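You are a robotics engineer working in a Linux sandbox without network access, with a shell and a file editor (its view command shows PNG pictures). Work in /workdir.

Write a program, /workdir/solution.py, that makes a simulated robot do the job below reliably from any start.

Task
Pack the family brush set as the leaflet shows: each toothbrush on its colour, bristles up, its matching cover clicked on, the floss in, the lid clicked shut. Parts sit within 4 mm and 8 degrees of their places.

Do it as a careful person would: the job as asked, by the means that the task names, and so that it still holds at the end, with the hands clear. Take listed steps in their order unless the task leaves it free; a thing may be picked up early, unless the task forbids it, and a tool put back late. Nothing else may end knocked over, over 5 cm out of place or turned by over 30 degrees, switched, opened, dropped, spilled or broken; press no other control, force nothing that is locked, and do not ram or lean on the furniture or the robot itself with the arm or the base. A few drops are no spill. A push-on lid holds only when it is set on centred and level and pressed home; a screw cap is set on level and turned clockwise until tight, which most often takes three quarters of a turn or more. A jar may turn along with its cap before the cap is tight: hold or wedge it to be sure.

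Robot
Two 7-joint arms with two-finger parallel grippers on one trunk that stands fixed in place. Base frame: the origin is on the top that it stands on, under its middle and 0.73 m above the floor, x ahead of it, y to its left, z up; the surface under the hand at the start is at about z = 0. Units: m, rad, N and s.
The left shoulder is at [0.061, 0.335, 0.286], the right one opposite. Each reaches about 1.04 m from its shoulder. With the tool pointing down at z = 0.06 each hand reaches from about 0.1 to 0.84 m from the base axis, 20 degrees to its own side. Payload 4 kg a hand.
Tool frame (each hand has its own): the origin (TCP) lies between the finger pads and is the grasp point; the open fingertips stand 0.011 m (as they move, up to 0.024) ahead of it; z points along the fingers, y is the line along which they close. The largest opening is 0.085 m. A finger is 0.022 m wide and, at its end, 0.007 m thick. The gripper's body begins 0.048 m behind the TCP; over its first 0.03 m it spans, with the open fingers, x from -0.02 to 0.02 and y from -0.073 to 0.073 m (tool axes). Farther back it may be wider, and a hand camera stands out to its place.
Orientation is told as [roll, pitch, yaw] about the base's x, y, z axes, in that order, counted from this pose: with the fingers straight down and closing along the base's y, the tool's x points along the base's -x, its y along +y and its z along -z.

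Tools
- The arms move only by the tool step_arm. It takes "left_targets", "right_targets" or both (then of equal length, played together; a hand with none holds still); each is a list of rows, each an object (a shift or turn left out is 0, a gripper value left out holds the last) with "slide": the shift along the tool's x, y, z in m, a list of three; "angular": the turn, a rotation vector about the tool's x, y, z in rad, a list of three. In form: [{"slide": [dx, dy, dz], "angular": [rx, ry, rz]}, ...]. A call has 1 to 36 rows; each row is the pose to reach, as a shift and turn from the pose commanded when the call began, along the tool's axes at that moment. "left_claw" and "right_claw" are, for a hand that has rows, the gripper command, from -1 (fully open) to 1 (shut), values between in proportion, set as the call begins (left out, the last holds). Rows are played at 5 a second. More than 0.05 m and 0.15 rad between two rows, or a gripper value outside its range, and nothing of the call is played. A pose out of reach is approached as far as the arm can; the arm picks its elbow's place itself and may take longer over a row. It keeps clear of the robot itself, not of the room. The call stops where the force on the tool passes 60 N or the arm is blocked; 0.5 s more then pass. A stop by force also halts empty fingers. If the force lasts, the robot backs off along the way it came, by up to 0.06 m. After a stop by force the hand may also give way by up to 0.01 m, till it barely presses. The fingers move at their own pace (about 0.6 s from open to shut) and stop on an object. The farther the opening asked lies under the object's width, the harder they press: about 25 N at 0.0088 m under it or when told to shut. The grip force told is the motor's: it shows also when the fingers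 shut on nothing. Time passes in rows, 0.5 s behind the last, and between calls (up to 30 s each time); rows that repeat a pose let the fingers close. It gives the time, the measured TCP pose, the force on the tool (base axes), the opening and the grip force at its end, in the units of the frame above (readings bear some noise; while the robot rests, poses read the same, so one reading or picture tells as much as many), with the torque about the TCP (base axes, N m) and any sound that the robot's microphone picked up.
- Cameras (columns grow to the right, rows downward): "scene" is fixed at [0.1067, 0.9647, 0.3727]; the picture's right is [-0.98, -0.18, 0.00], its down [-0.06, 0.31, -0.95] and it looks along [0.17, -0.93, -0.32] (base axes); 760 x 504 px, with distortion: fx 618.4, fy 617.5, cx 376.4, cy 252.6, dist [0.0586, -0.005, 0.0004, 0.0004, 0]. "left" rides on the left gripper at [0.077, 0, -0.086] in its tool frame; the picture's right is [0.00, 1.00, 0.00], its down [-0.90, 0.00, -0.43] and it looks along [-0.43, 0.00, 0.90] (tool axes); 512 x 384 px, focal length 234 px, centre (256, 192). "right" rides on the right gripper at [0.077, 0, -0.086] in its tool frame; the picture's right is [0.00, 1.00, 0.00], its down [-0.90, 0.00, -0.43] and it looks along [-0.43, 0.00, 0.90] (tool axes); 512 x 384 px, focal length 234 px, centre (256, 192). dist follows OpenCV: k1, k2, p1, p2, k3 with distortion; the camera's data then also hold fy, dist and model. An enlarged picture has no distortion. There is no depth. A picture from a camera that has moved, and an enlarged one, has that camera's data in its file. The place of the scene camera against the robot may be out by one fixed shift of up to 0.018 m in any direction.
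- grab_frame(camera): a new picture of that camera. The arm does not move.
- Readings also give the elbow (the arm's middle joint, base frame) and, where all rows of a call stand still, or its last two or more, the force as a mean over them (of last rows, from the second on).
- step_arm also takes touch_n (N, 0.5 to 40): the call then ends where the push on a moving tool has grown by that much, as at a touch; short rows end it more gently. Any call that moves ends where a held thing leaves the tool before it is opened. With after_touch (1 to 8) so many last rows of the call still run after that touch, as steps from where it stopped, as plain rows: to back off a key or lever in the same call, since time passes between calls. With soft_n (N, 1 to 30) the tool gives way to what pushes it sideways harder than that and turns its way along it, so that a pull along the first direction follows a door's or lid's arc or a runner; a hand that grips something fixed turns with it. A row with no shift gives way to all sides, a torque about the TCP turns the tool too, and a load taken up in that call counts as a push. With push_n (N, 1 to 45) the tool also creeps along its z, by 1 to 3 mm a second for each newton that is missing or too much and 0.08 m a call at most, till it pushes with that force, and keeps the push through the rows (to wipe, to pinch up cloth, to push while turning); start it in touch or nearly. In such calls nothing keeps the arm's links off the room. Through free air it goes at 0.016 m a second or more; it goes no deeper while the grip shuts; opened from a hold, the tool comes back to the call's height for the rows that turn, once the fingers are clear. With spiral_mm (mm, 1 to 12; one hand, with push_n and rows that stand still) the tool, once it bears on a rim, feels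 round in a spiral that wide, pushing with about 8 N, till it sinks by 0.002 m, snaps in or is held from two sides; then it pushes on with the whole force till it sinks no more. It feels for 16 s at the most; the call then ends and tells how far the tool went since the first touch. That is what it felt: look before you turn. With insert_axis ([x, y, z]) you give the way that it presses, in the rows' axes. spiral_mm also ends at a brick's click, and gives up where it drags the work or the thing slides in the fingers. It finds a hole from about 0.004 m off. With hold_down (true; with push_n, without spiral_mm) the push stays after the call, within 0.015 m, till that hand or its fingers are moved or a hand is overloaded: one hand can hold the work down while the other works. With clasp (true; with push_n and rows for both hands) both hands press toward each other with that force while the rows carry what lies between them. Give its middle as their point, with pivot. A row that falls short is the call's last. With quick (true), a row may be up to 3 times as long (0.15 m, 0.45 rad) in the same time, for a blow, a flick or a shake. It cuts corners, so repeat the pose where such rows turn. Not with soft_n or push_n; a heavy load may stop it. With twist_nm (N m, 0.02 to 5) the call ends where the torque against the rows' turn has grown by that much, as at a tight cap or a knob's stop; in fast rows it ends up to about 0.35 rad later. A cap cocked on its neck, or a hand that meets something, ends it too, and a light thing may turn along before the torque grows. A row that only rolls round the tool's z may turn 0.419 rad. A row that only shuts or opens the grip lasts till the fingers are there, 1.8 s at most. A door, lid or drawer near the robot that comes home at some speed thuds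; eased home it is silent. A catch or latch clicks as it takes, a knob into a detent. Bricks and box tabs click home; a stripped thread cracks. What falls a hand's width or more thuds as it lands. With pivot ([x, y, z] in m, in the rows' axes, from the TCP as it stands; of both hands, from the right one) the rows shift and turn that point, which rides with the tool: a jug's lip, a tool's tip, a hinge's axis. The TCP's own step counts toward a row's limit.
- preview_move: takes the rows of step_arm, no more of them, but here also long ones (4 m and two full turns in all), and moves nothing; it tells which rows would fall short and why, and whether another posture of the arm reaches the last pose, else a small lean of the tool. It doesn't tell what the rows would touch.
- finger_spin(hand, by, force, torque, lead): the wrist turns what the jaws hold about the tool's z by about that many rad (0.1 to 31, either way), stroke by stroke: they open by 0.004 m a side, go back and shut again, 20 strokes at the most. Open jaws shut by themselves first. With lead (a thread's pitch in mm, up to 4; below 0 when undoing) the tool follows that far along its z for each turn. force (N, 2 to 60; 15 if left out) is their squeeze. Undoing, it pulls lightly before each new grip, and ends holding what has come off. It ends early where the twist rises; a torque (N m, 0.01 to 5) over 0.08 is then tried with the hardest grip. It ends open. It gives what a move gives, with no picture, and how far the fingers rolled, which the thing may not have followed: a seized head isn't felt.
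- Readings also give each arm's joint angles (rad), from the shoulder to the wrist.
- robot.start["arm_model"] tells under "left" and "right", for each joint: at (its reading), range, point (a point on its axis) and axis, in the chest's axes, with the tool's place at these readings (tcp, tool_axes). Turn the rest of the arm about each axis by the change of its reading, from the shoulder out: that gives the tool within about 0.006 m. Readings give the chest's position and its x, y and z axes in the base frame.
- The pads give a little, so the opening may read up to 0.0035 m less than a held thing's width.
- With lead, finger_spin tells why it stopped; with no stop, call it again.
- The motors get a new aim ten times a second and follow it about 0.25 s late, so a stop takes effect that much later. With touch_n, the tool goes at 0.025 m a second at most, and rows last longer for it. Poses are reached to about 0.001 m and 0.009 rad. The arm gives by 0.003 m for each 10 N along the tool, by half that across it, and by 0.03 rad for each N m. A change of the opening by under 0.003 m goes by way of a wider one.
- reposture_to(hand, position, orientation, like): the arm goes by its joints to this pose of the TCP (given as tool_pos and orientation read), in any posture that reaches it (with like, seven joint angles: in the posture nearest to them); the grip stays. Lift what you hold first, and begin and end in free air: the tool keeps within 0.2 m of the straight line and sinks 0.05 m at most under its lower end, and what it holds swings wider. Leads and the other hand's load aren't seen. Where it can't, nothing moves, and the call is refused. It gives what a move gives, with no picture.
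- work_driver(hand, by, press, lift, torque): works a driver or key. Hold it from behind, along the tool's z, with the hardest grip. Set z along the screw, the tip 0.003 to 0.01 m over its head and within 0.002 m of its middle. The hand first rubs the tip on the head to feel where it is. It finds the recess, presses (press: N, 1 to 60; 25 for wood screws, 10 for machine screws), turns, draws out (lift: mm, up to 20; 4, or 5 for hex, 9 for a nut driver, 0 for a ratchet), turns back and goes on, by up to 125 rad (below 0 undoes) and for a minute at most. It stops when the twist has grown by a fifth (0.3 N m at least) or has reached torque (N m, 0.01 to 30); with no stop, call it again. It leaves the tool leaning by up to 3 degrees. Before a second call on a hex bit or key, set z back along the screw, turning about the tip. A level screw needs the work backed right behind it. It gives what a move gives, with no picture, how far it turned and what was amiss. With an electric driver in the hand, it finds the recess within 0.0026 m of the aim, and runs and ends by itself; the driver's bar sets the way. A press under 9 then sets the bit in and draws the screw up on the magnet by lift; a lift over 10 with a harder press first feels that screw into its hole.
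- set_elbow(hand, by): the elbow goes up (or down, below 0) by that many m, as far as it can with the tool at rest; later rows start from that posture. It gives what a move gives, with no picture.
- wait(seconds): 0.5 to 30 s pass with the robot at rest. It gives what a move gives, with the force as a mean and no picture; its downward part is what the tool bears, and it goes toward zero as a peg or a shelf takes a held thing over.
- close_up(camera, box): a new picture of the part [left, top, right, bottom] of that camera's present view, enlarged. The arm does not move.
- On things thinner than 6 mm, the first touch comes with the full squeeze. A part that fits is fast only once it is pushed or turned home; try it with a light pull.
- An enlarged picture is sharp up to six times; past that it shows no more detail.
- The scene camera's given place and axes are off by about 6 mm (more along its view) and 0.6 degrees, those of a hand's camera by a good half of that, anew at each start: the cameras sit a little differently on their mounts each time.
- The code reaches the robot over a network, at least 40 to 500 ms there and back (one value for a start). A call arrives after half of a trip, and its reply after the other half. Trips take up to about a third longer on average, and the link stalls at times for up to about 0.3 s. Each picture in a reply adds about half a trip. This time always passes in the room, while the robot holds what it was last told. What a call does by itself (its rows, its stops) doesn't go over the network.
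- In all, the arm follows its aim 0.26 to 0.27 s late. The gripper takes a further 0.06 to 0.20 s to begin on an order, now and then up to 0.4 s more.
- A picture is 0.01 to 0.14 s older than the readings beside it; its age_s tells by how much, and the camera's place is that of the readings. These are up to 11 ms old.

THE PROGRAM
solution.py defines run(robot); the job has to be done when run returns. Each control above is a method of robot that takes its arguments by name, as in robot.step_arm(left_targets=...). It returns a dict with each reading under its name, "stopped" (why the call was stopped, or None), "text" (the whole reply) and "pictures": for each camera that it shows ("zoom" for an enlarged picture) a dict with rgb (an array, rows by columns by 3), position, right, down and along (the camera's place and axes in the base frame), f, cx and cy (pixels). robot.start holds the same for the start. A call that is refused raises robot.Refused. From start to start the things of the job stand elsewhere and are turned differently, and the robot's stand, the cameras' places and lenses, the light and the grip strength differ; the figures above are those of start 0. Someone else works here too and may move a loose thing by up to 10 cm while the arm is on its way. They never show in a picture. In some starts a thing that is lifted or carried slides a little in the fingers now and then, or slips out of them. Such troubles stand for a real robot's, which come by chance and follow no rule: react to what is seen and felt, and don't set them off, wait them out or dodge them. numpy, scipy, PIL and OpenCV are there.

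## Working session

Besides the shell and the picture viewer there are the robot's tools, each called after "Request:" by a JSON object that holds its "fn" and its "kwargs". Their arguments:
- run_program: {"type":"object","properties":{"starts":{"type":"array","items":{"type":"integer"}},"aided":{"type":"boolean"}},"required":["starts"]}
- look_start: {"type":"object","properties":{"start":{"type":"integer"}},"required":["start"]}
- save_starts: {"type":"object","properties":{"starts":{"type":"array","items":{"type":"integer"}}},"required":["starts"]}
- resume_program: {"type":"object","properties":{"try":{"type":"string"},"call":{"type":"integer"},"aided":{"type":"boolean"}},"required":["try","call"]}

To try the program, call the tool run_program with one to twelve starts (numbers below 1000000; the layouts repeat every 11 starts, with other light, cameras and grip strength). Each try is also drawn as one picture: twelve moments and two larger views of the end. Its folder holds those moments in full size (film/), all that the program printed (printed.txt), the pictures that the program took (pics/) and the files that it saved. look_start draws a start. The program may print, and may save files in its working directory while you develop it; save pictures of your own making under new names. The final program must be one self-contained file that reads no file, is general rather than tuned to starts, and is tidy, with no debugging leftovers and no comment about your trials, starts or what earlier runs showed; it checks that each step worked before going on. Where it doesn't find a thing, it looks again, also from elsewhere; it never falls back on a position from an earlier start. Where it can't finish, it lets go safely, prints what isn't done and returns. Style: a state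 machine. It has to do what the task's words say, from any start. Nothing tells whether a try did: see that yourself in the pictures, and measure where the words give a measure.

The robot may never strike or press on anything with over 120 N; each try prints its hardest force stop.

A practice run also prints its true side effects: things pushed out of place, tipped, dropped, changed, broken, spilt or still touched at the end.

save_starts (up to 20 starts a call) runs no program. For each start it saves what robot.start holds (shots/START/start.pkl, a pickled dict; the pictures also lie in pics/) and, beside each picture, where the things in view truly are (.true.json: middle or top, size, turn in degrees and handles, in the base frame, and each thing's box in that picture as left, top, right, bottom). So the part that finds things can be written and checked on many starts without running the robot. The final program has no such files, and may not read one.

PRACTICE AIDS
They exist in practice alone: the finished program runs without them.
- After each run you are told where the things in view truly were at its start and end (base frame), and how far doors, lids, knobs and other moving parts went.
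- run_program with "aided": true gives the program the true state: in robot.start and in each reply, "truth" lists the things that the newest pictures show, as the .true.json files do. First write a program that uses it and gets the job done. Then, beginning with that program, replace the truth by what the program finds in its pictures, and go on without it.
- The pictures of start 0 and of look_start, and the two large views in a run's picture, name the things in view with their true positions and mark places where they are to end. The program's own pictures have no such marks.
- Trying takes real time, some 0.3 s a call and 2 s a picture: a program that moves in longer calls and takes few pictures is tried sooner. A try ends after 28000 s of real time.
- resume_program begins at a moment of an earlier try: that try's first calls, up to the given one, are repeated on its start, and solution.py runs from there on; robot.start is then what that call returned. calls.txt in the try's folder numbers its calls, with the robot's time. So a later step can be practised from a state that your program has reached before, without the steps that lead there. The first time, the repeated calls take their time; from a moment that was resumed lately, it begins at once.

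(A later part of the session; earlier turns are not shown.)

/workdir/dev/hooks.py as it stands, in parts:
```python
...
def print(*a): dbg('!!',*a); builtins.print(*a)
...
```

```bash
cd /workdir && cat solution.py | head -60 && ls src keep && cat build && wc -l src/*
```

```text
def run(robot):
    def show(tag, r):
        print(tag, r.get("left_tool_pos"), r.get("left_wrist_force"), r.get("left_grip_width"), r.get("heard"))
        for t in r.get("truth") or []:
            if "green" in t["name"]: print("    ", t["name"], t["centre"], t["tilt"], t["foot_top_z"])
    show("start", robot.start)
    show("pic", robot.grab_frame(camera="left"))
    row = lambda z: [{"slide": [0, 0, z], "angular": [0, 0, 0]}]
    show("shut", robot.step_arm(left_targets=row(0), left_claw=1))
    show("lift", robot.step_arm(left_targets=[row(-0.002 * k)[0] for k in range(1, 9)]))
    show("pic", robot.grab_frame(camera="left"))
keep:
final_1.py
src_a
src_b
src_c
src_d
src_e
src_f

src:
10_geometry.py
15_models.py
20_vision.py
30_motion.py
35_parts.py
38_cell.py
39_plan.py
40_job.py
#!/bin/sh
cd /workdir; if [ "$1" = final ]; then cat src/* > solution.py; else cat src/* dev/hooks.py > solution.py; fi; python -m pyflakes solution.py 2>/dev/null; python -m py_compile solution.py
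  144 src/10_geometry.py
  106 src/15_models.py
  349 src/20_vision.py
  302 src/30_motion.py
  180 src/35_parts.py
  239 src/38_cell.py
  165 src/39_plan.py
  356 src/40_job.py
 1841 total
```

```bash
cd /workdir && cp -r src keep/src_g && cat src/40_job.py
```

```text
# ------------------------------------------------------------------------------------------------------ the job

MOST_SURVEYS, MOST_ATTEMPTS, MOST_SETBACKS = 6, 20, 60
WIDTH_TOLERANCE, NEAR_THE_TABLE = 0.0025, 0.12
TOUCH, FINGERTIP_FORCE, LID_ON_RIM_FORCE = 4.0, 20.0, 28.0


class State(enum.Enum):
    SURVEY = "find the case and the leaflet"
    CALIBRATE = "calibrate the hands' cameras on the case"
    CHOOSE = "choose what to do next"
    SEARCH = "find a part and measure how it lies"
    DEVISE = "find a way to move it"
    MAKE_ROOM = "make room for the hand"
    PICK = "take it"
    SET_ASIDE = "set it down, to take it anew"
    HAND_OVER = "pass it to the other hand"
    SEAT = "put it in its place and press it home"
    PRESS = "press it home where it lies"
    VERIFY = "check the case and all that is in it"
    RECOVER = "let go and get clear after a setback"
    FINISH = "park the arms and report"
    DONE = "done"


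class Job:
    """The state machine: each state is a method that checks its own result and returns the next state."""

    def __init__(self, robot):
        self.cell = Cell(robot)
        self.overview, self.sweeps, self.surveys, self.setbacks = [], itertools.count(), 0, 0
        self.part = self.plan = self.source = None
        self.held = None        # the part's pose in the tool's frame, while it is in the hand
        self.calibrated, self.verified = set(), True

    def run(self):
        state = State.SURVEY
        while state is not State.DONE:
            try:
                state = getattr(self, state.name.lower())()
            except Setback as setback:
                print(f"Could not {state.value}{f' ({self.part.name})' if self.part else ''}: {setback}")
                self.setbacks += 1
                state = State.RECOVER if self.setbacks < MOST_SETBACKS else State.FINISH
            self.listen()

    def listen(self):
        """A catch that was heard is that of the part at hand; but after a pop, no cover is trusted until pressed again."""
        link, part = self.cell.link, self.part
        if link.sounds and part:
            part.clicked = part.kind.clicks and link.latched
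            if "pop" in link.sounds and part.kind is not LID:
                for brush in (other for other in self.cell.parts if other.kind is COVERED_BRUSH):
                    brush.packed = brush.pressed = False
        link.sounds.clear()

    def survey(self):
        cell = self.cell
        self.surveys += 1
        if self.surveys > MOST_SURVEYS:
            return State.FINISH
        self.overview = cell.sweep(next(self.sweeps))
        score, case, colours = max(map(find_case, self.overview), key=lambda found: found[0])
        if score < 0.35:
            raise Setback("the case is not in sight")
        for arm in cell.arms:
            arm.case = case
        if all(part.pose is None for part in cell.parts):
            cell.case_shape, cell.parts = case_shape(colours), packing_list(colours)
        cell.leaflet, self.calibrated = find_leaflet(self.overview, case), set()
        return State.CALIBRATE

    def calibrate(self):
        cell = self.cell
        for arm in sorted(cell.arms, key=lambda arm: arm is not cell.arm):
            cell.calibrate(arm)
            self.calibrated.add(arm)
        cell.leaflet = find_leaflet(self.overview, cell.arm.case)
        return State.CHOOSE

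    def choose(self):
        """Every part is located before any is moved, so that the hands can keep clear of them all."""
        cell = self.cell
        if len(self.calibrated) < len(cell.arms):
            return State.SURVEY
        lid_first = cell.is_covered or self.part is cell.lid and cell.lid.pose is None
        if not self.verified and not lid_first:
            return State.VERIFY
        order = [cell.lid] if lid_first else sorted(cell.parts, key=lambda part: not part.trapped)
        unpacked = [part for part in order if not part.packed]
        if not unpacked or unpacked[0].attempts >= MOST_ATTEMPTS:
            return State.FINISH
        unseen = [part for part in unpacked if part.pose is None and (part is unpacked[0] or not part.missing)]
        self.part = self.part if self.part in unseen else (unseen + unpacked)[0]
        if unseen:
            return State.SEARCH
        return State.PRESS if cell.needs_only_a_push(self.part) else State.DEVISE

    def wide_looks(self, part):
        """Ever wider looks for the part: the pictures at hand, a view from over where it was, new sweeps of the table."""
        if part.hint is None:
            yield self.overview
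        else:
            yield list(self.cell.views(part.hint[:3, 3] * (1, 1, 0), 0.3, PART_VIEWS[1:]))
        for _ in SWEEPS:
            self.overview = self.cell.sweep(next(self.sweeps))
            yield self.overview

    def search(self):
        cell, part, tried = self.cell, self.part, []
        pose = None if part.hint is None else cell.examine(part, part.hint[:3, 3], [part.hint])
        looks = self.wide_looks(part)
        while pose is None and (pictures := next(looks, None)) is not None:
            untried = (spot for spot in cell.candidates(part, pictures)
                       if all(np.linalg.norm(spot - other) > 0.02 for other in tried))
            for spot in itertools.islice(untried, 4):
                tried.append(spot)
                if (pose := cell.examine(part, spot)) is not None:
                    break
        part.missing = pose is None
        if part.missing:
            part.attempts += MOST_ATTEMPTS // 4
            raise Setback("it is nowhere to be seen")
        cell.note(part, pose)
        return State.CHOOSE

    def devise(self):
        cell, part = self.cell, self.part
        part.attempts += 1
        its_turn = part is next(other for other in cell.parts if not other.packed)
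        # A lid that has not clicked is better set aside, so that what lies under it can be checked.
        self.plan = Planner(cell, part).best_move(its_turn, set_aside=not self.verified)
        return State.PICK if self.plan else State.MAKE_ROOM

    def make_room(self):
        """A part that no grip reaches is looked at once more; if that does not help, a neighbour is set aside."""
        part = self.part
        for neighbour in self.cell.parts_near(part.pose[:3, 3], 0.05) if part.trapped else ():
            if neighbour is not part and (plan := Planner(self.cell, neighbour).best_move(False, set_aside=True)):
                self.part, self.plan = neighbour, plan
                return State.PICK
        part.trapped = True
        part.lose(part.pose)
        raise Setback("no grip reaches it")

    def pick(self):
        cell, part, plan = self.cell, self.part, self.plan
        arm, pose = plan.arm, part.pose
        part.tried += ((arm, plan.source @ plan.grip.tool),)
        cell.travel(arm, plan.source @ plan.grip.tool @ shift(z=-HOVER), plan.opening)
        part.lose(pose)
        picture = arm.picture(cell.scenery(), apply(pose, part.outline * 1.3))
        seen = fit([picture], part.shape, pose, SLIDING, axes=shift(*pose[:3, 3]))
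        if seen.share < 0.6 or gap(seen.pose, pose)[0] > 0.005:
            raise Setback("it is no longer where it was")
        self.source, part.pressed = seen.pose @ inverse(pose) @ plan.source, False
        self.held, part.trapped = self.close_on(plan, self.source), False
        arm.move(raised(arm.pose, 0.016), stride=0.005)
        return State.SEAT if plan.seats else State.HAND_OVER if plan.onward else State.SET_ASIDE

    @staticmethod
    def close_on(plan, pose):
        """Grips the part at the pose; returns its pose in the tool's frame."""
        arm, tool = plan.arm, pose @ plan.grip.tool
        for back in (0.028, 0.02):
            arm.move(tool @ shift(z=-back))
        if arm.feel(tool, 2 * TOUCH, 0.003):
            raise Setback("the fingers met something")
        arm.steer(tool[:3, 3], 1.2 * MM)
        arm.set_fingers(0.0)
        if abs(arm.opening - plan.grip.width) > WIDTH_TOLERANCE:
            raise Setback(f"the fingers closed to {arm.opening / MM:.1f} mm")
        error = inverse(arm.pose) @ tool
        return placed(turn(rotation_vector(error) * Y), error[:3, 3] * (1, 0, 1)) @ inverse(plan.grip.tool)

    def hand_over(self):
        give, take = self.plan, self.plan.onward
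        self.carry(give.target)
        pose, leaving = give.arm.pose @ self.held, take
        try:
            take.arm.move(*(pose @ take.grip.tool @ shift(z=-back) for back in (0.12, HOVER)), opening=take.opening,
                          stride=0.04)
            self.held = self.close_on(take, pose)
            self.plan, self.source, self.cell.arm, leaving = take, None, take.arm, give
        finally:
            leaving.arm.set_fingers(leaving.grip.width + 0.02)
            leaving.arm.move(leaving.arm.pose @ shift(z=-0.08))
            self.cell.park(leaving.arm)
        return State.SEAT

    def carry(self, pose):
        """Brings the held part to the pose, and checks that it is still in the hand."""
        arm = self.plan.arm
        self.cell.travel(arm, pose @ inverse(self.held), load=apply(self.held, self.part.kind.points))
        if abs(arm.opening - self.plan.grip.width) > WIDTH_TOLERANCE:
            raise Setback("it has slipped")

    def let_go(self):
        """Opens the fingers a little and draws them back."""
        arm = self.cell.arm
        if self.held is not None:
            self.part.lose(arm.pose @ self.held)
            self.held = None
        arm.set_fingers(min(arm.opening + RELEASE, WIDE_OPEN))
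        if arm.pose[2, 3] < NEAR_THE_TABLE:
            arm.move(arm.pose @ shift(z=-0.025), stride=0.006)

    def set_aside(self):
        arm, target = self.plan.arm, self.plan.target
        if target is self.source:
            self.source = None
        self.carry(raised(target, 0.02))
        if arm.feel(target @ inverse(self.held), TOUCH, 0.002):
            arm.ease()
        self.let_go()
        return State.CHOOSE

    def look_in_hand(self):
        """Measures how the part sits in the fingers: as it was gripped, or sunk and pivoted under its weight."""
        arm, part = self.plan.arm, self.part
        picture = arm.picture(self.cell.scenery(), apply(arm.pose @ self.held, part.outline * 1.3))
        pads, expected = picture.tool @ shift(z=self.held[2, 3]), picture.tool @ self.held
        seen = fit([picture], part.shape, expected, HELD, NARROW_SEARCH, pads)
        plumb = pads @ turn(np.arctan2(-pads[2, 0], max(-pads[2, 2], 0.5)) * Y)
        slid = max((fit([picture], part.shape, plumb @ turn(pitch * Y) @ inverse(plumb) @ expected, SLID, axes=plumb)
                    for pitch in (0, -0.15, 0.15)), key=lambda each: each.merit)
        if slid.share > seen.share + 0.06 or gap(seen.pose, expected)[0] > MM:
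            seen = slid
        if seen.share < 0.6:
            raise Setback("it cannot be made out in the hand")
        self.held = inverse(picture.tool) @ seen.pose

    def look_at_brush(self):
        """Measures where the brush lies that the held cover goes on."""
        arm, brush = self.plan.arm, self.part.brush
        pose = self.cell.seat(self.part, arm) @ inverse(COVER_ON_BRUSH)
        in_hand = [piece.at(arm.pose @ self.held) for piece in self.part.shape]
        picture = arm.picture(self.cell.scenery(brush) + in_hand, apply(pose, corners((-100, -20), (-20, 20), (0,))))
        seen = fit([picture], brush.shape, pose, SLIDING * (1, 1, 1, 1, 1, 0.01), NARROW_SEARCH)
        if seen.share < 0.6:
            self.verified = False
            raise Setback("its brush is not where it was")
        brush.pose = seen.pose

    def seat(self):
        cell, part, arm, kind = self.cell, self.part, self.plan.arm, self.part.kind
        back = -0.025 * (self.plan.target @ self.plan.grip.tool)[:3, 0] * (1, 1, 0) * (kind is COVER)
        self.carry(shift(*back + 0.03 * Z) @ self.plan.target)
        if kind is COVER:
            self.look_at_brush()
        self.look_in_hand()
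        seat = min(part.ways_round(cell.seat(part, arm)), key=lambda pose: gap(pose, self.plan.target)[1])
        goal = seat @ inverse(self.held)
        if not cell.relief().fits(goal, self.plan.grip.width - 0.002, spare=-MM):
            raise Setback("it has slid too far in the fingers")
        arm.move(raised(goal, 0.028), raised(goal, kind.entry + 0.008), stride=0.01)
        for height in (0.005, 0.002):
            arm.move(raised(goal, kind.entry + height))
        self.source = None
        self.push_home(goal, kind.force)
        if part.brush and cell.link.latched:
            # The brush lies loosely in its lane and now goes with the cover, so both can be centred.
            error = (arm.case @ part.seat - arm.pose @ self.held)[:3, 3]
            arm.steer(arm.pose[:3, 3] + error * (1, 1, 0), 1.1 * MM)
            part.brush.pose = arm.case @ part.brush.seat
        self.let_go()
        return State.CHOOSE

    def push_home(self, tool, force):
        """Lowers the tool to about this pose and presses, up to the force or until the part clicks."""
        arm, self.verified = self.plan.arm, False
        arm.feel(raised(tool, 0.0005), TOUCH, 0.0015)
        arm.press(force, tool[2, 3] - 0.004)
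        if self.part.kind is LID and not self.cell.link.latched:
            arm.feel_round(LID_ON_RIM_FORCE)
            arm.ease()

    def press(self):
        cell, part = self.cell, self.part
        part.attempts += 1
        part.pose, part.pressed = cell.seat(part, cell.arm), True
        plan = self.plan = Planner(cell, part).best_press()
        if plan is None:
            part.lose(part.pose)
            raise Setback("the fingertips do not reach it")
        tool = cell.seat(part, plan.arm) @ plan.grip.tool
        cell.travel(plan.arm, raised(tool, HOVER), plan.opening)
        for height in (0.02, 0.014):
            plan.arm.move(raised(tool, height))
        part.lose(part.pose)
        self.push_home(tool, FINGERTIP_FORCE)
        plan.arm.move(raised(tool, 0.025))
        return State.CHOOSE

    def verify(self):
        """Checks the case and the parts in it from three sides; any part in doubt is then looked at closely."""
        cell, case, newest = self.cell, self.cell.arm.case, self.part
        if just_placed := newest.pose is None and gap(newest.hint, cell.seat(newest, cell.arm))[0] < 0.01:
            newest.pose = newest.hint
        cell.join_covers()
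        subject = apply(case, corners((-92, 92), (-106, 106), (FLOOR, 35)))
        pictures = list(cell.views(subject.mean(0), 0.24, CASE_VIEWS, subject))
        seen = fit(pictures, cell.case_shape, cell.arm.case, SLIDING)
        if seen.share < 0.6 or gap(seen.pose, cell.arm.case)[0] > 0.0015:
            self.calibrated.discard(cell.arm)
            raise Setback("the case is not where it was")
        # Measured against the case in the same pictures, the parts' places are free of the arm's own errors.
        correction = cell.arm.case @ inverse(seen.pose)
        for part in cell.parts[::-1]:
            if part.packed or part is newest and just_placed:
                for picture in pictures:
                    picture.allow_for(cell.scenery(part))
                seen = best_fit(pictures, part.shape, [part.pose])
                cell.note(part, correction @ seen.pose)
                if seen.share < GOOD_FIT or not (part.packed or part.brush):
                    part.lose(seen.pose)
        self.verified = True
        return State.CHOOSE

    def recover(self):
        """A part that is still in the hand goes back to where it came from, or else is lowered where it is."""
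        arm = self.cell.arm
        if self.held is not None:
            self.verified = self.verified and not self.plan.seats
            if arm.opening > 0.004 and self.source is not None:
                self.plan, self.held = replace(self.plan, target=self.source), inverse(self.plan.grip.tool)
                return State.SET_ASIDE
            if arm.opening > 0.004:
                with contextlib.suppress(Setback):
                    arm.feel(raised(arm.pose, 0.02 - arm.pose[2, 3]), TOUCH, 0.002)
                    arm.ease()
        if arm is not None:
            # Loose parts may have been moved under the hand, or by it, so they are looked at again.
            for part in self.cell.parts_near(arm.pose[:3, 3], 0.13) if arm.pose[2, 3] < NEAR_THE_TABLE else ():
                if not part.packed:
                    part.lose(part.pose)
            with contextlib.suppress(Setback):
                self.let_go()
        return State.CHOOSE

    def finish(self):
        if self.held is not None:
            self.source = None
            self.recover()
        for arm in sorted(self.cell.arms, key=lambda arm: arm is not self.cell.arm):
            try:
                self.cell.park(arm)
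            except Setback as setback:
                print(f"Could not park the {arm.name} arm: {setback}")
        missing = [part.name for part in self.cell.parts if not part.packed] if self.cell.parts else ["the whole set"]
        print(f"Not packed: {', '.join(missing)}." if missing else "The set is packed and the lid has clicked shut.")
        return State.DONE


def run(robot):
    Job(robot).run()
```

Request:
{"fn": "resume_program", "kwargs": {"try": "039_start3311", "call": 448, "aided": true}}

```text
start 3311: the program ran to its end; ended at 493 s after 4 calls; force stops 0; side effects: none; picture: runs/040_start3311/film.png
truly, at the start (base frame, m): blue toothbrush middle [0.265, 0.429, 0.026], turned -90.0 degrees; pink toothbrush middle [0.365, 0.429, 0.026], turned -90.0 degrees; green toothbrush middle [0.215, 0.429, 0.026], turned -90.0 degrees; orange toothbrush middle [0.315, 0.429, 0.026], turned -90.0 degrees; floss dispenser middle [0.433, 0.367, 0.019], turned -70.0 degrees; blue head cover middle [0.149, 0.122, 0.01], turned 140.0 degrees; pink head cover middle [0.456, 0.17, 0.015], turned 127.0 degrees; green head cover middle [0.417, 0.235, 0.017], turned 87.0 degrees; orange head cover middle [0.164, 0.023, 0.015], turned 177.0 degrees; brush case lid middle [0.345, -0.161, 0.032], turned 28.0 degrees; brush case middle [0.275, 0.17, 0.019], turned -90.0 degrees; brush set board middle [0.31, 0.17, 0.012], turned -90.0 degrees; brush set leaflet middle [0.606, 0.216, 0.133], turned -87.0 degrees
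truly, at the end (base frame, m): blue toothbrush middle [0.338, 0.169, 0.026], turned -90.0 degrees; pink toothbrush middle [0.307, 0.169, 0.026], turned -90.0 degrees; green toothbrush middle [0.277, 0.169, 0.026], turned -89.0 degrees; orange toothbrush middle [0.248, 0.171, 0.026], turned -89.0 degrees; floss dispenser middle [0.433, 0.367, 0.019], turned -70.0 degrees; blue head cover middle [0.149, 0.122, 0.01], turned 140.0 degrees; pink head cover middle [0.456, 0.17, 0.015], turned 127.0 degrees; green head cover middle [0.278, 0.093, 0.029], turned 89.0 degrees; orange head cover middle [0.249, 0.094, 0.028], turned -90.0 degrees; brush case lid middle [0.345, -0.161, 0.032], turned 28.0 degrees; brush case middle [0.274, 0.17, 0.019], turned -90.0 degrees; brush set board middle [0.31, 0.17, 0.012], turned -90.0 degrees; brush set leaflet middle [0.606, 0.216, 0.133], turned -87.0 degrees
start [0.2788, 0.0928, 0.0783] [0.2, 0.3, -0.2] 0.0405 None
     green toothbrush [0.277, 0.169, 0.026] 0 [0.02, 0.031]
     green head cover [0.278, 0.093, 0.029] 0 [0.022, 0.036]
pic None None None None
     green toothbrush [0.277, 0.169, 0.026] 0 [0.02, 0.031]
     green head cover [0.278, 0.093, 0.029] 0 [0.022, 0.036]
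shut [0.2787, 0.0929, 0.078] [-0.4, 0.1, -0.3] 0.0001 None
     green toothbrush [0.277, 0.169, 0.026] 0 [0.02, 0.031]
     green head cover [0.278, 0.093, 0.029] 0 [0.022, 0.036]
lift [0.2788, 0.0927, 0.0941] [-0.9, -0.7, 0.2] 0.0001 None
     green toothbrush [0.277, 0.169, 0.026] 0 [0.02, 0.031]
     green head cover [0.278, 0.093, 0.029] 0 [0.022, 0.036]
pic None None None None
     green toothbrush [0.277, 0.169, 0.026] 0 [0.02, 0.031]
     green head cover [0.278, 0.093, 0.029] 0 [0.022, 0.036]
```

```bash
cd /workdir && sed -n 432,452p runs/039_start3311/calls.txt | cut -c1-260; grep -n "pop" runs/039_start3311/debug.txt | cut -c1-250
```

```text
432 471.3 s step_arm
433 473.0 s step_arm
434 474.4 s step_arm
435 474.5 s preview_move
436 477.3 s step_arm
437 477.3 s close_up
438 477.5 s close_up
439 479.0 s step_arm
440 479.8 s step_arm
441 480.6 s step_arm
442 483.0 s step_arm
443 483.9 s step_arm
444 484.9 s step_arm
445 485.9 s step_arm
446 486.9 s step_arm
447 487.9 s step_arm
448 489.5 s step_arm
449 489.6 s preview_move
450 489.7 s preview_move
451 492.9 s step_arm
452 493.0 s close_up
157:      step 446 [278.5  93.   53.1] F [-0.7 -0.4  1.1] w 36.0  pop
```

```bash
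cd /workdir && sed -n 140,170p runs/039_start3311/debug.txt | cut -c1-250; cat src/30_motion.py
```

```text
   verify covered orange brush pics [82, 83, 84] seat[ 1.   0.5 -0.1] rot [-0.   0.   0.7] share 0.90/410 
   plan left cost 0.0 grip [ 0.   0.  25.1] z [0.0, 0.0, -1.0] x [-0.0, -1.0, 0.0] w 36 open 52 SEAT (2 calls)
PICK green cover call 425 t 462
   pick green cover pics [85] [-0.2  0.2 -0. ] rot [ 0.  -0.   0.2] share 1.00/112  bias [ 0.4  0.5 -0.4]
      step feel [417.1 234.8  41. ]
      step 431 [417.4 236.   41.2] F [-0.6 -0.4 -0.3] w 51.9  
      step steer [417.1 234.8  41. ]
      step 432 [417.6 234.6  40.9] F [ 1.  -0.7 -0.1] w 51.9  
      step 433 [417.5 234.5  40.7] F [ 0.3  0.1 -0.9] w 36.0  
SEAT green cover call 434 t 474
   look_at_brush green brush pics [86] [-0.1  0.6  0. ] rot [-0.  0.  0.] share 0.89/164 
   in hand: chosen [ 0.   0.2 -0. ] rot [-0. -0.  0.] ['1.00', '0.96', '0.97', '0.96'] slid [ 0.   0.5 -0.4] rot [ 0.4 -0.  -0. ] pic 87 est [253.9  89.8  58.1] yaw 90.1 tilt 0.3 
      step feel [278.   92.8  52.5]
      step 442 [279.6  92.8  53. ] F [-0.9 -0.2  2.3] w 36.0  
      step 443 [279.6  92.6  53. ] F [0.5 0.8 3.3] w 36.0  
      step 444 [279.6  92.4  52.8] F [-0.1  0.2  5.6] w 36.0  
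      step 445 [279.2  92.3  51.6] F [-0.8  1.   9.8] w 36.0  snap
      step 446 [278.5  93.   53.1] F [-0.7 -0.4  1.1] w 36.0  pop
      step 447 [278.3  93.1  51.9] F [0.8 0.8 0. ] w 40.3  snap
VERIFY green cover call 448 t 490
   verify covered green brush pics [88, 89, 90] seat[-0.3  0.9 -0.3] rot [-0.   0.   0.5] share 0.94/435 
PRESS covered orange brush call 458 t 496
   plan left cost 0.0 grip [-76.6   0.   32.1] z [0.0, 0.0, -1.0] x [-1.0, 0.0, 0.0] w 0 open 0 to [248.7 168.8  25.8] yaw 89.9 tilt 0.0 (2 calls)
      step feel [249.4  91.4  58.2]
      step 466 [249.4  91.6  58.4] F [ 0.6 -0.9  3.4] w 0.0  
      step 467 [249.2  91.6  58.3] F [0.6 0.1 5.8] w 0.0  
      step 468 [249.5  91.4  58.1] F [-0.6  0.8  8.3] w 0.0  
      step 469 [249.6  91.5  57.8] F [ 0.7  0.7 12.8] w 0.0  
      step 470 [249.6  91.3  57.7] F [ 0.7  0.3 17.7] w 0.0  
      step 471 [249.6  91.2  57.7] F [-0.7  1.4 17.7] w 0.0  
      step 472 [249.5  90.7  57.8] F [-0.1  2.1 22.9] w 0.0  
# ------------------------------------------------------------------------------------------------ room and arms

WIDE_OPEN = 0.085
CAMERA_ON_TOOL = shift(0.077, 0, -0.086) @ turn(-0.4444 * Y) @ turn(np.pi / 2 * Z)
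TOOL_LENGTH, UPPER_ARM, FOREARM = 0.3095, 0.4208, 0.3143
NEAR_REACH, EASY_REACH, FAR_REACH = 0.257, 0.38, 0.718
SAFE_HEIGHT = 0.32
LONGEST_ROW = (0.048, 0.145)
GIVE = np.array([0.15, 0.15, 0.4]) * MM     # of the tool, for each newton
RESTING_FORCE = 2.0


def fingertip(opening):
    """How far the fingertips stand ahead of the tool's origin."""
    return 0.024 - 0.93 * (0.057 - np.sqrt(0.057 ** 2 - (opening / 2 - 0.005) ** 2))


@functools.lru_cache(maxsize=None)
def hand_points(narrow, wide):
    """Points on the fingers and on the rest of a hand whose opening moves between two widths."""
    fingers, body = [], []
    for opening in (narrow, wide):
        inner, tip = opening / 2, fingertip(opening)
        for back, thickness in ((0, 7.2), (9, 13), (22, 15)):
            height = (tip - back * MM,) * 2
            fingers.append(lattice((-0.0113, 0.0113), (inner, inner + thickness * MM), height, 0.003))
        body.append(lattice((-0.018, 0.018), (inner, inner + 0.026), (tip - 0.04,) * 2, 0.013))
    body.append(lattice((-0.02, 0.02), (0, 0.063 + 0.12 * wide), (-0.078, -0.048), 0.02))
    body.append(lattice((0.066, 0.098), (0, 0.012), (-0.111, -0.081), 0.016))
    body.append(lattice((0.04, 0.08), (0, 0.045), (-0.18, -0.145), 0.025))
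    around = np.linspace(0, np.pi, 7)
    for back in np.arange(0.085, 0.37, 0.03):
        radius = 0.04 if back < 0.13 else 0.048 if back < 0.25 else 0.065
        body.append(np.c_[radius * np.cos(around), radius * np.sin(around), np.full(len(around), -back)])
    return tuple(np.concatenate(side + [points * (1, -1, 1) for points in side]) for side in (fingers, body))


class Relief:
    """The height of everything on the table, as a map with one cell a millimetre."""
    ORIGIN, SIZE = np.array([-0.2, -0.9]), (1100, 1800)

    def __init__(self, solids, leaflet):
        self.height = np.zeros(self.SIZE, np.float32)
        for solid in sorted(solids, key=lambda points: points[:, 2].max()):
            cells = np.round((solid[:, 1::-1] - self.ORIGIN[::-1]) / MM).astype(np.int32)
            cv2.fillConvexPoly(self.height, cv2.convexHull(cells), float(solid[:, 2].max()))
        self.height = np.maximum(self.height, leaflet)
        self.padded = cv2.dilate(self.height, np.ones((13, 13), np.uint8)) + 0.004

    def cells(self, points):
        cells = np.clip(np.round((points[..., :2] - self.ORIGIN) / MM).astype(int), 0, np.subtract(self.SIZE, 1))
        return cells[..., 0], cells[..., 1]

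    def clearance(self, points, padded=False):
        return float((points[:, 2] - (self.padded if padded else self.height)[self.cells(points)]).min())

    def fits(self, tool, narrow, wide=None, spare=0.001):
        fingers, body = hand_points(round(narrow, 3), round(wide or narrow, 3))
        return self.clearance(apply(tool, fingers)) >= spare and self.clearance(apply(tool, body), True) >= 0

    def passes(self, tool, opening, load=None):
        """Whether the hand, with the points of its load, has room to travel through this pose."""
        points = np.concatenate(hand_points(round(opening, 3), round(opening, 3)) + (() if load is None else (load,)))
        return self.clearance(apply(tool, points), True) >= 0.002


class Arm:
    """One arm. Every move is reckoned from the measured pose and checked on arrival."""

    def __init__(self, link, name):
        self.link, self.name = link, name
        start, model = link.reply, link.reply["arm_model"][name]
        self.shoulder = np.array(model["point"][1]) @ np.array(start["chest axes"]) + start["chest position"]
        self.sense = np.sign(model["axis"][0][2])
        shot = start["pictures"][name]
        self.focal, self.frame = shot["f"], np.array(shot["rgb"].shape[1::-1], float)
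        self.mount, self.bias, self.gains, self.case = np.eye(4), np.eye(4), np.ones(3), None
        self.dead_ends = []     # poses of the tool to which no way was found

    def reading(self, name):
        return self.link.reply[f"{self.name}_{name}"]

    @property
    def told_pose(self):
        angles = Rotation.from_euler("xyz", self.reading("orientation"))
        return placed(turn(angles.as_rotvec()) @ DOWN, self.reading("tool_pos"))

    @property
    def pose(self):
        return self.told_pose @ self.bias

    @property
    def opening(self):
        return self.reading("grip_width")

    @property
    def force(self):
        return np.array(self.reading("wrist_force"))

    @property
    def askew(self):
        """Whether the elbow has wandered far from its upright plane."""
        return abs(self.reading("joint angles")[2]) > 0.7

    def wrist(self, tool):
        return tool[:3, 3] - TOOL_LENGTH * tool[:3, 2] - self.shoulder

    def bearing(self, tool):
        wrist = self.wrist(tool)
        return np.arctan2(wrist[1], wrist[0])

    def twist(self, tool):
        """The last joint's angle for this pose, counted from the middle of its range."""
        return wrap(lean_and_yaw(tool)[1] - self.bearing(tool) - np.pi)

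    def idle_pose(self, x, y):
        """An easy pose high above the table; y counts toward the arm's own side."""
        spot = (x, y * np.sign(self.shoulder[1]), SAFE_HEIGHT)
        return tool_pose(spot, np.pi + self.bearing(tool_pose(spot, 0)))

    def posture(self, tool):
        """Rough joint angles for this pose, with the elbow up."""
        wrist, bearing = self.wrist(tool), self.bearing(tool)
        elbow = np.arccos(np.clip((wrist @ wrist - UPPER_ARM ** 2 - FOREARM ** 2) / (2 * UPPER_ARM * FOREARM), -1, 1))
        shoulder = (np.arctan2(np.hypot(*wrist[:2]), wrist[2])
                    - np.arctan2(FOREARM * np.sin(elbow), UPPER_ARM + FOREARM * np.cos(elbow)))
        slope = shoulder + elbow
        forearm = np.array([np.sin(slope) * np.cos(bearing), np.sin(slope) * np.sin(bearing), np.cos(slope)])
        bend = np.arccos(np.clip(forearm @ tool[:3, 2], -1, 1))
        return [self.sense * bearing, shoulder, 0.0, elbow, 0.0, bend, self.sense * self.twist(tool)]

    def strain(self, tool):
        """Zero for an easy pose, more near the arm's limits, infinite beyond them."""
        reach = np.linalg.norm(self.wrist(tool))
        if not NEAR_REACH <= reach <= FAR_REACH:
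            return np.inf
        joints = self.posture(tool)
        margins = np.array([(reach - NEAR_REACH) / 0.04, (FAR_REACH - reach) / 0.03,
                            (1.95 - joints[5]) / 0.2, (2.9 - abs(joints[6])) / 0.4])
        return np.inf if margins.min() < 0 else float(np.maximum(1 - margins, 0).sum())

    def shuns(self, tool):
        return any(is_near(tool, dead_end, 0.05, 0.5) for dead_end in self.dead_ends)

    def way(self, stations, stride=0.04, swivel=0.13):
        """Rows from the present pose through the stations, in arcs round the shoulder and turning as the wrist allows."""
        here, rows = self.pose, [self.pose]
        joint = self.sense * self.reading("joint angles")[6]
        twist = joint + wrap(self.twist(here) - joint)
        for station in stations:
            if np.allclose(station, here) and station is not stations[-1]:
                continue
            (lean, yaw), (next_lean, next_yaw) = lean_and_yaw(here), lean_and_yaw(station)
            spin = self.twist(station) - twist + wrap(self.bearing(station) - self.bearing(here))
            if gap(here, station)[1] < 0.1:
                spin = wrap(next_yaw - yaw)
            distance = np.linalg.norm(station[:3, 3] - here[:3, 3])
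            radii = [np.hypot(*self.wrist(pose)[:2]) for pose in (here, station)]
            count = int(np.ceil(max(distance / stride, np.hypot(spin, np.linalg.norm(next_lean - lean)) / swivel, 1)))
            for share in np.arange(1, count + 1) / count:
                row = placed(turn(lean + share * (next_lean - lean)) @ turn((yaw + share * spin) * Z) @ DOWN,
                             here[:3, 3] + share * (station[:3, 3] - here[:3, 3]))
                wrist = self.wrist(row)[:2]
                lack = min(np.interp(share, (0, 1), radii), EASY_REACH) - np.hypot(*wrist)
                if lack > 0 and distance > 0.08:
                    row[:2, 3] += lack * unit(wrist)
                rows += steps_between(rows[-1], row, *LONGEST_ROW)
            twist += spin - wrap(self.bearing(station) - self.bearing(here))
            here = station
        return rows[1:]

    def targets(self, rows):
        """The rows as seen from the present pose, with turns that count on past half a circle."""
        back, angular, targets = inverse(self.pose), np.zeros(3), []
        for row in rows:
            short = rotation_vector(back @ row)
            angular = min(short, short - 2 * np.pi * unit(short), key=lambda vector: np.linalg.norm(vector - angular))
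            targets.append({"slide": (back @ row)[:3, 3].tolist(), "angular": angular.tolist()})
        return {f"{self.name}_targets": targets}

    def reaches(self, rows):
        keep = np.unique(np.linspace(0, len(rows) - 1, min(len(rows), 36)).round().astype(int))
        try:
            return "fall short" not in self.link.ask("preview_move", **self.targets([rows[i] for i in keep]))["text"]
        except Setback:
            return False

    def play(self, rows, opening=None, **options):
        """Plays the rows; returns why they were stopped, or None."""
        if opening is not None:
            options[f"{self.name}_claw"] = float(np.clip(1 - 2 * opening / WIDE_OPEN, -1, 1))
        while rows:
            start = self.pose
            count = min([36] + [number for number, row in enumerate(rows) if gap(start, row)[1] > 2.9])
            part, rows = rows[:count], rows[count:]
            if stopped := self.link.call("step_arm", **self.targets(part), **options)["stopped"]:
                return stopped
            distance, angle = gap(self.pose, part[-1])
            if distance > 0.008 + 0.02 * gap(start, part[-1])[0] or angle > 0.04:
                raise Setback(f"the {self.name} arm fell short by {distance / MM:.0f} mm and {angle:.2f} rad")
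            if rows:
                rows = self.way(rows[:1]) + rows[1:]
        return None

    def follow(self, rows, opening=None):
        if stopped := self.play(rows, opening):
            raise Setback(stopped)

    def move(self, *stations, opening=None, stride=0.02):
        self.follow(self.way(stations, stride), opening)

    def reposture(self, tool):
        """Goes by its joints to a pose that points straight down, and arrives in its usual posture."""
        self.link.call("reposture_to", hand=self.name, position=tool[:3, 3].tolist(),
                       orientation=[0.0, 0.0, float(heading(tool @ DOWN))], like=list(map(float, self.posture(tool))))

    def feel(self, tool, force, stride):
        """Moves until the pose is reached or the tool meets something; tells whether it met something."""
        stopped = self.play(self.way([tool], stride, 0.03), touch_n=force)
        if stopped and "left the tool" in stopped:
            raise Setback(stopped)
        return bool(stopped)

    def set_fingers(self, opening):
        self.play([self.pose], opening)

    def nudge(self, step):
        """A small shift of the aim along the base's axes; against something fixed, it only changes the push."""
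        if stopped := self.link.call("step_arm", **self.targets([shift(*step) @ self.pose] * 2))["stopped"]:
            raise Setback(stopped)

    def steer(self, spot, tolerance):
        """Homes in on a spot close by, against the friction in the joints."""
        for _ in range(2):
            if np.linalg.norm(error := spot - self.pose[:3, 3]) > tolerance:
                self.nudge(error)

    def press(self, force, lowest):
        """Presses straight down in short steps, up to the force, the height or a click, and eases off again."""
        spot, steered = self.pose[:2, 3], np.zeros(2)
        for _ in range(25):
            push = self.force
            if push[2] >= force or self.pose[2, 3] <= lowest or self.link.latched:
                break
            # The arm sags sideways under the push, and springs back as the push is taken off.
            aside = GIVE[:2] * (push[:2] - np.clip(push[:2], -1, 1)) + 0.4 * (spot - self.pose[:2, 3])
            self.nudge((*aside, -1.2 * MM))
            steered += aside
        self.ease(-0.7 * steered)

    def feel_round(self, force):
        """Feels for the way down in a small spiral, and then pushes straight down with the force."""
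        self.link.call("step_arm", **self.targets([self.pose] * 2), push_n=force, spiral_mm=6,
                       insert_axis=(-self.pose[2, :3]).tolist())

    def ease(self, aside=(0.0, 0.0)):
        """Takes nearly all the push off what the tool is pressing on; a little is left, so that nothing is lifted."""
        for first in (1, 0, 0, 0):
            if self.force[2] > 2 * RESTING_FORCE:
                self.nudge(GIVE * (self.force - RESTING_FORCE * Z) + first * np.r_[aside, 0])

    def picture(self, scenery=(), subject=None):
        """A picture of the whole view, or an enlarged one of the subject's points."""
        if subject is None:
            shot = self.link.call("grab_frame", camera=self.name)["pictures"][self.name]
        else:
            points = apply(inverse(self.pose @ CAMERA_ON_TOOL @ self.mount), subject)
            pixels = np.clip(self.frame / 2 + self.focal * points[:, :2] / np.maximum(points[:, 2:], 0.01), 0, self.frame)
            size = self.frame * np.clip((np.ptp(pixels, axis=0) / self.frame).max(), 0.2, 1)
            corner = np.clip((pixels.min(0) + pixels.max(0) - size) / 2, 0, self.frame - size)
            shot = self.link.call("close_up", camera=self.name, box=[int(edge) for edge in (*corner, *corner + size)]
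                                  )["pictures"]["zoom"]
        picture = Picture(shot, self, scenery)
        # The camera's place tells the tool's pose more exactly than the tool's own readings do.
        self.bias = inverse(self.told_pose) @ picture.tool
        return picture


class Link:
    """The robot, with its newest readings and the sounds of catches that have not been dealt with yet."""

    def __init__(self, robot):
        self.robot, self.reply, self.sounds = robot, dict(robot.start), []

    @property
    def latched(self):
        """Whether a catch has been heard to take, and not to pop open since."""
        return bool(self.sounds) and self.sounds[-1] != "pop"

    def ask(self, control, **arguments):
        try:
            reply = getattr(self.robot, control)(**arguments)
        except self.robot.Refused as refusal:
            raise Setback(f"{control} was refused: {refusal}") from None
        self.sounds += re.findall("snap|click|pop", str(reply.get("heard")))
        return reply

    def call(self, control, **arguments):
        self.reply.update(self.ask(control, **arguments))
        return self.reply
```

```bash
cd /workdir && cat > solution.py <<'EOF'
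def run(robot):
    def show(tag, r):
        print(tag, r.get("left_tool_pos"), r.get("left_wrist_force"), r.get("left_grip_width"), r.get("heard"))
        for t in r.get("truth") or []:
            if "green" in t["name"]: print("    ", t["name"], t["centre"], t["tilt"], t["foot_top_z"])
    show("start", robot.start)
    row = lambda z: [{"slide": [0, 0, z], "angular": [0, 0, 0]}]
    show("down", robot.step_arm(left_targets=[row(0.0255 * k / 5)[0] for k in range(1, 6)]))
    show("shut", robot.step_arm(left_targets=row(0), left_claw=1))
    show("lift", robot.step_arm(left_targets=[row(-0.002 * k)[0] for k in range(1, 9)]))
    show("pic", robot.grab_frame(camera="left"))
EOF
```

```text
(no output)
```

Request:
{"fn": "resume_program", "kwargs": {"try": "039_start3311", "call": 448, "aided": true}}

```text
start 3311: the program ran to its end; ended at 494 s after 4 calls; force stops 0; side effects: green cover is still touched; picture: runs/041_start3311/film.png
truly, at the start (base frame, m): blue toothbrush middle [0.265, 0.429, 0.026], turned -90.0 degrees; pink toothbrush middle [0.365, 0.429, 0.026], turned -90.0 degrees; green toothbrush middle [0.215, 0.429, 0.026], turned -90.0 degrees; orange toothbrush middle [0.315, 0.429, 0.026], turned -90.0 degrees; floss dispenser middle [0.433, 0.367, 0.019], turned -70.0 degrees; blue head cover middle [0.149, 0.122, 0.01], turned 140.0 degrees; pink head cover middle [0.456, 0.17, 0.015], turned 127.0 degrees; green head cover middle [0.417, 0.235, 0.017], turned 87.0 degrees; orange head cover middle [0.164, 0.023, 0.015], turned 177.0 degrees; brush case lid middle [0.345, -0.161, 0.032], turned 28.0 degrees; brush case middle [0.275, 0.17, 0.019], turned -90.0 degrees; brush set board middle [0.31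, 0.17, 0.012], turned -90.0 degrees; brush set leaflet middle [0.606, 0.216, 0.133], turned -87.0 degrees
truly, at the end (base frame, m): blue toothbrush middle [0.338, 0.169, 0.026], turned -90.0 degrees; pink toothbrush middle [0.307, 0.169, 0.026], turned -90.0 degrees; green toothbrush middle [0.277, 0.169, 0.026], turned -90.0 degrees; orange toothbrush middle [0.248, 0.171, 0.026], turned -89.0 degrees; floss dispenser middle [0.433, 0.367, 0.019], turned -70.0 degrees; blue head cover middle [0.149, 0.122, 0.01], turned 140.0 degrees; pink head cover middle [0.456, 0.17, 0.015], turned 127.0 degrees; green head cover middle [0.277, 0.092, 0.044], turned 89.0 degrees; orange head cover middle [0.249, 0.094, 0.028], turned -90.0 degrees; brush case lid middle [0.345, -0.161, 0.032], turned 28.0 degrees; brush case middle [0.274, 0.17, 0.019], turned -90.0 degrees; brush set board middle [0.31, 0.17, 0.012], turned -90.0 degrees; brush set leaflet middle [0.606, 0.216, 0.133], turned -87.0 degrees
start [0.2788, 0.0928, 0.0783] [0.2, 0.3, -0.2] 0.0405 None
     green toothbrush [0.277, 0.169, 0.026] 0 [0.02, 0.031]
     green head cover [0.278, 0.093, 0.029] 0 [0.022, 0.036]
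down [0.2795, 0.0926, 0.0526] [-0.2, 0.2, -0.8] 0.0405 None
     green toothbrush [0.277, 0.169, 0.026] 0 [0.02, 0.031]
     green head cover [0.278, 0.093, 0.029] 0 [0.022, 0.036]
shut [0.2796, 0.0926, 0.0526] [-0.1, -0.5, 0.0] 0.0361 None
     green toothbrush [0.277, 0.169, 0.026] 0 [0.02, 0.031]
     green head cover [0.278, 0.092, 0.029] 0 [0.022, 0.036]
lift [0.2788, 0.092, 0.0675] [-0.2, -0.2, 0.2] 0.0361 pop
     green toothbrush [0.277, 0.169, 0.026] 0 [0.02, 0.031]
     green head cover [0.277, 0.092, 0.044] 0 [0.037, 0.051]
pic None None None None
     green toothbrush [0.277, 0.169, 0.026] 0 [0.02, 0.031]
     green head cover [0.277, 0.092, 0.044] 0 [0.037, 0.051]
```

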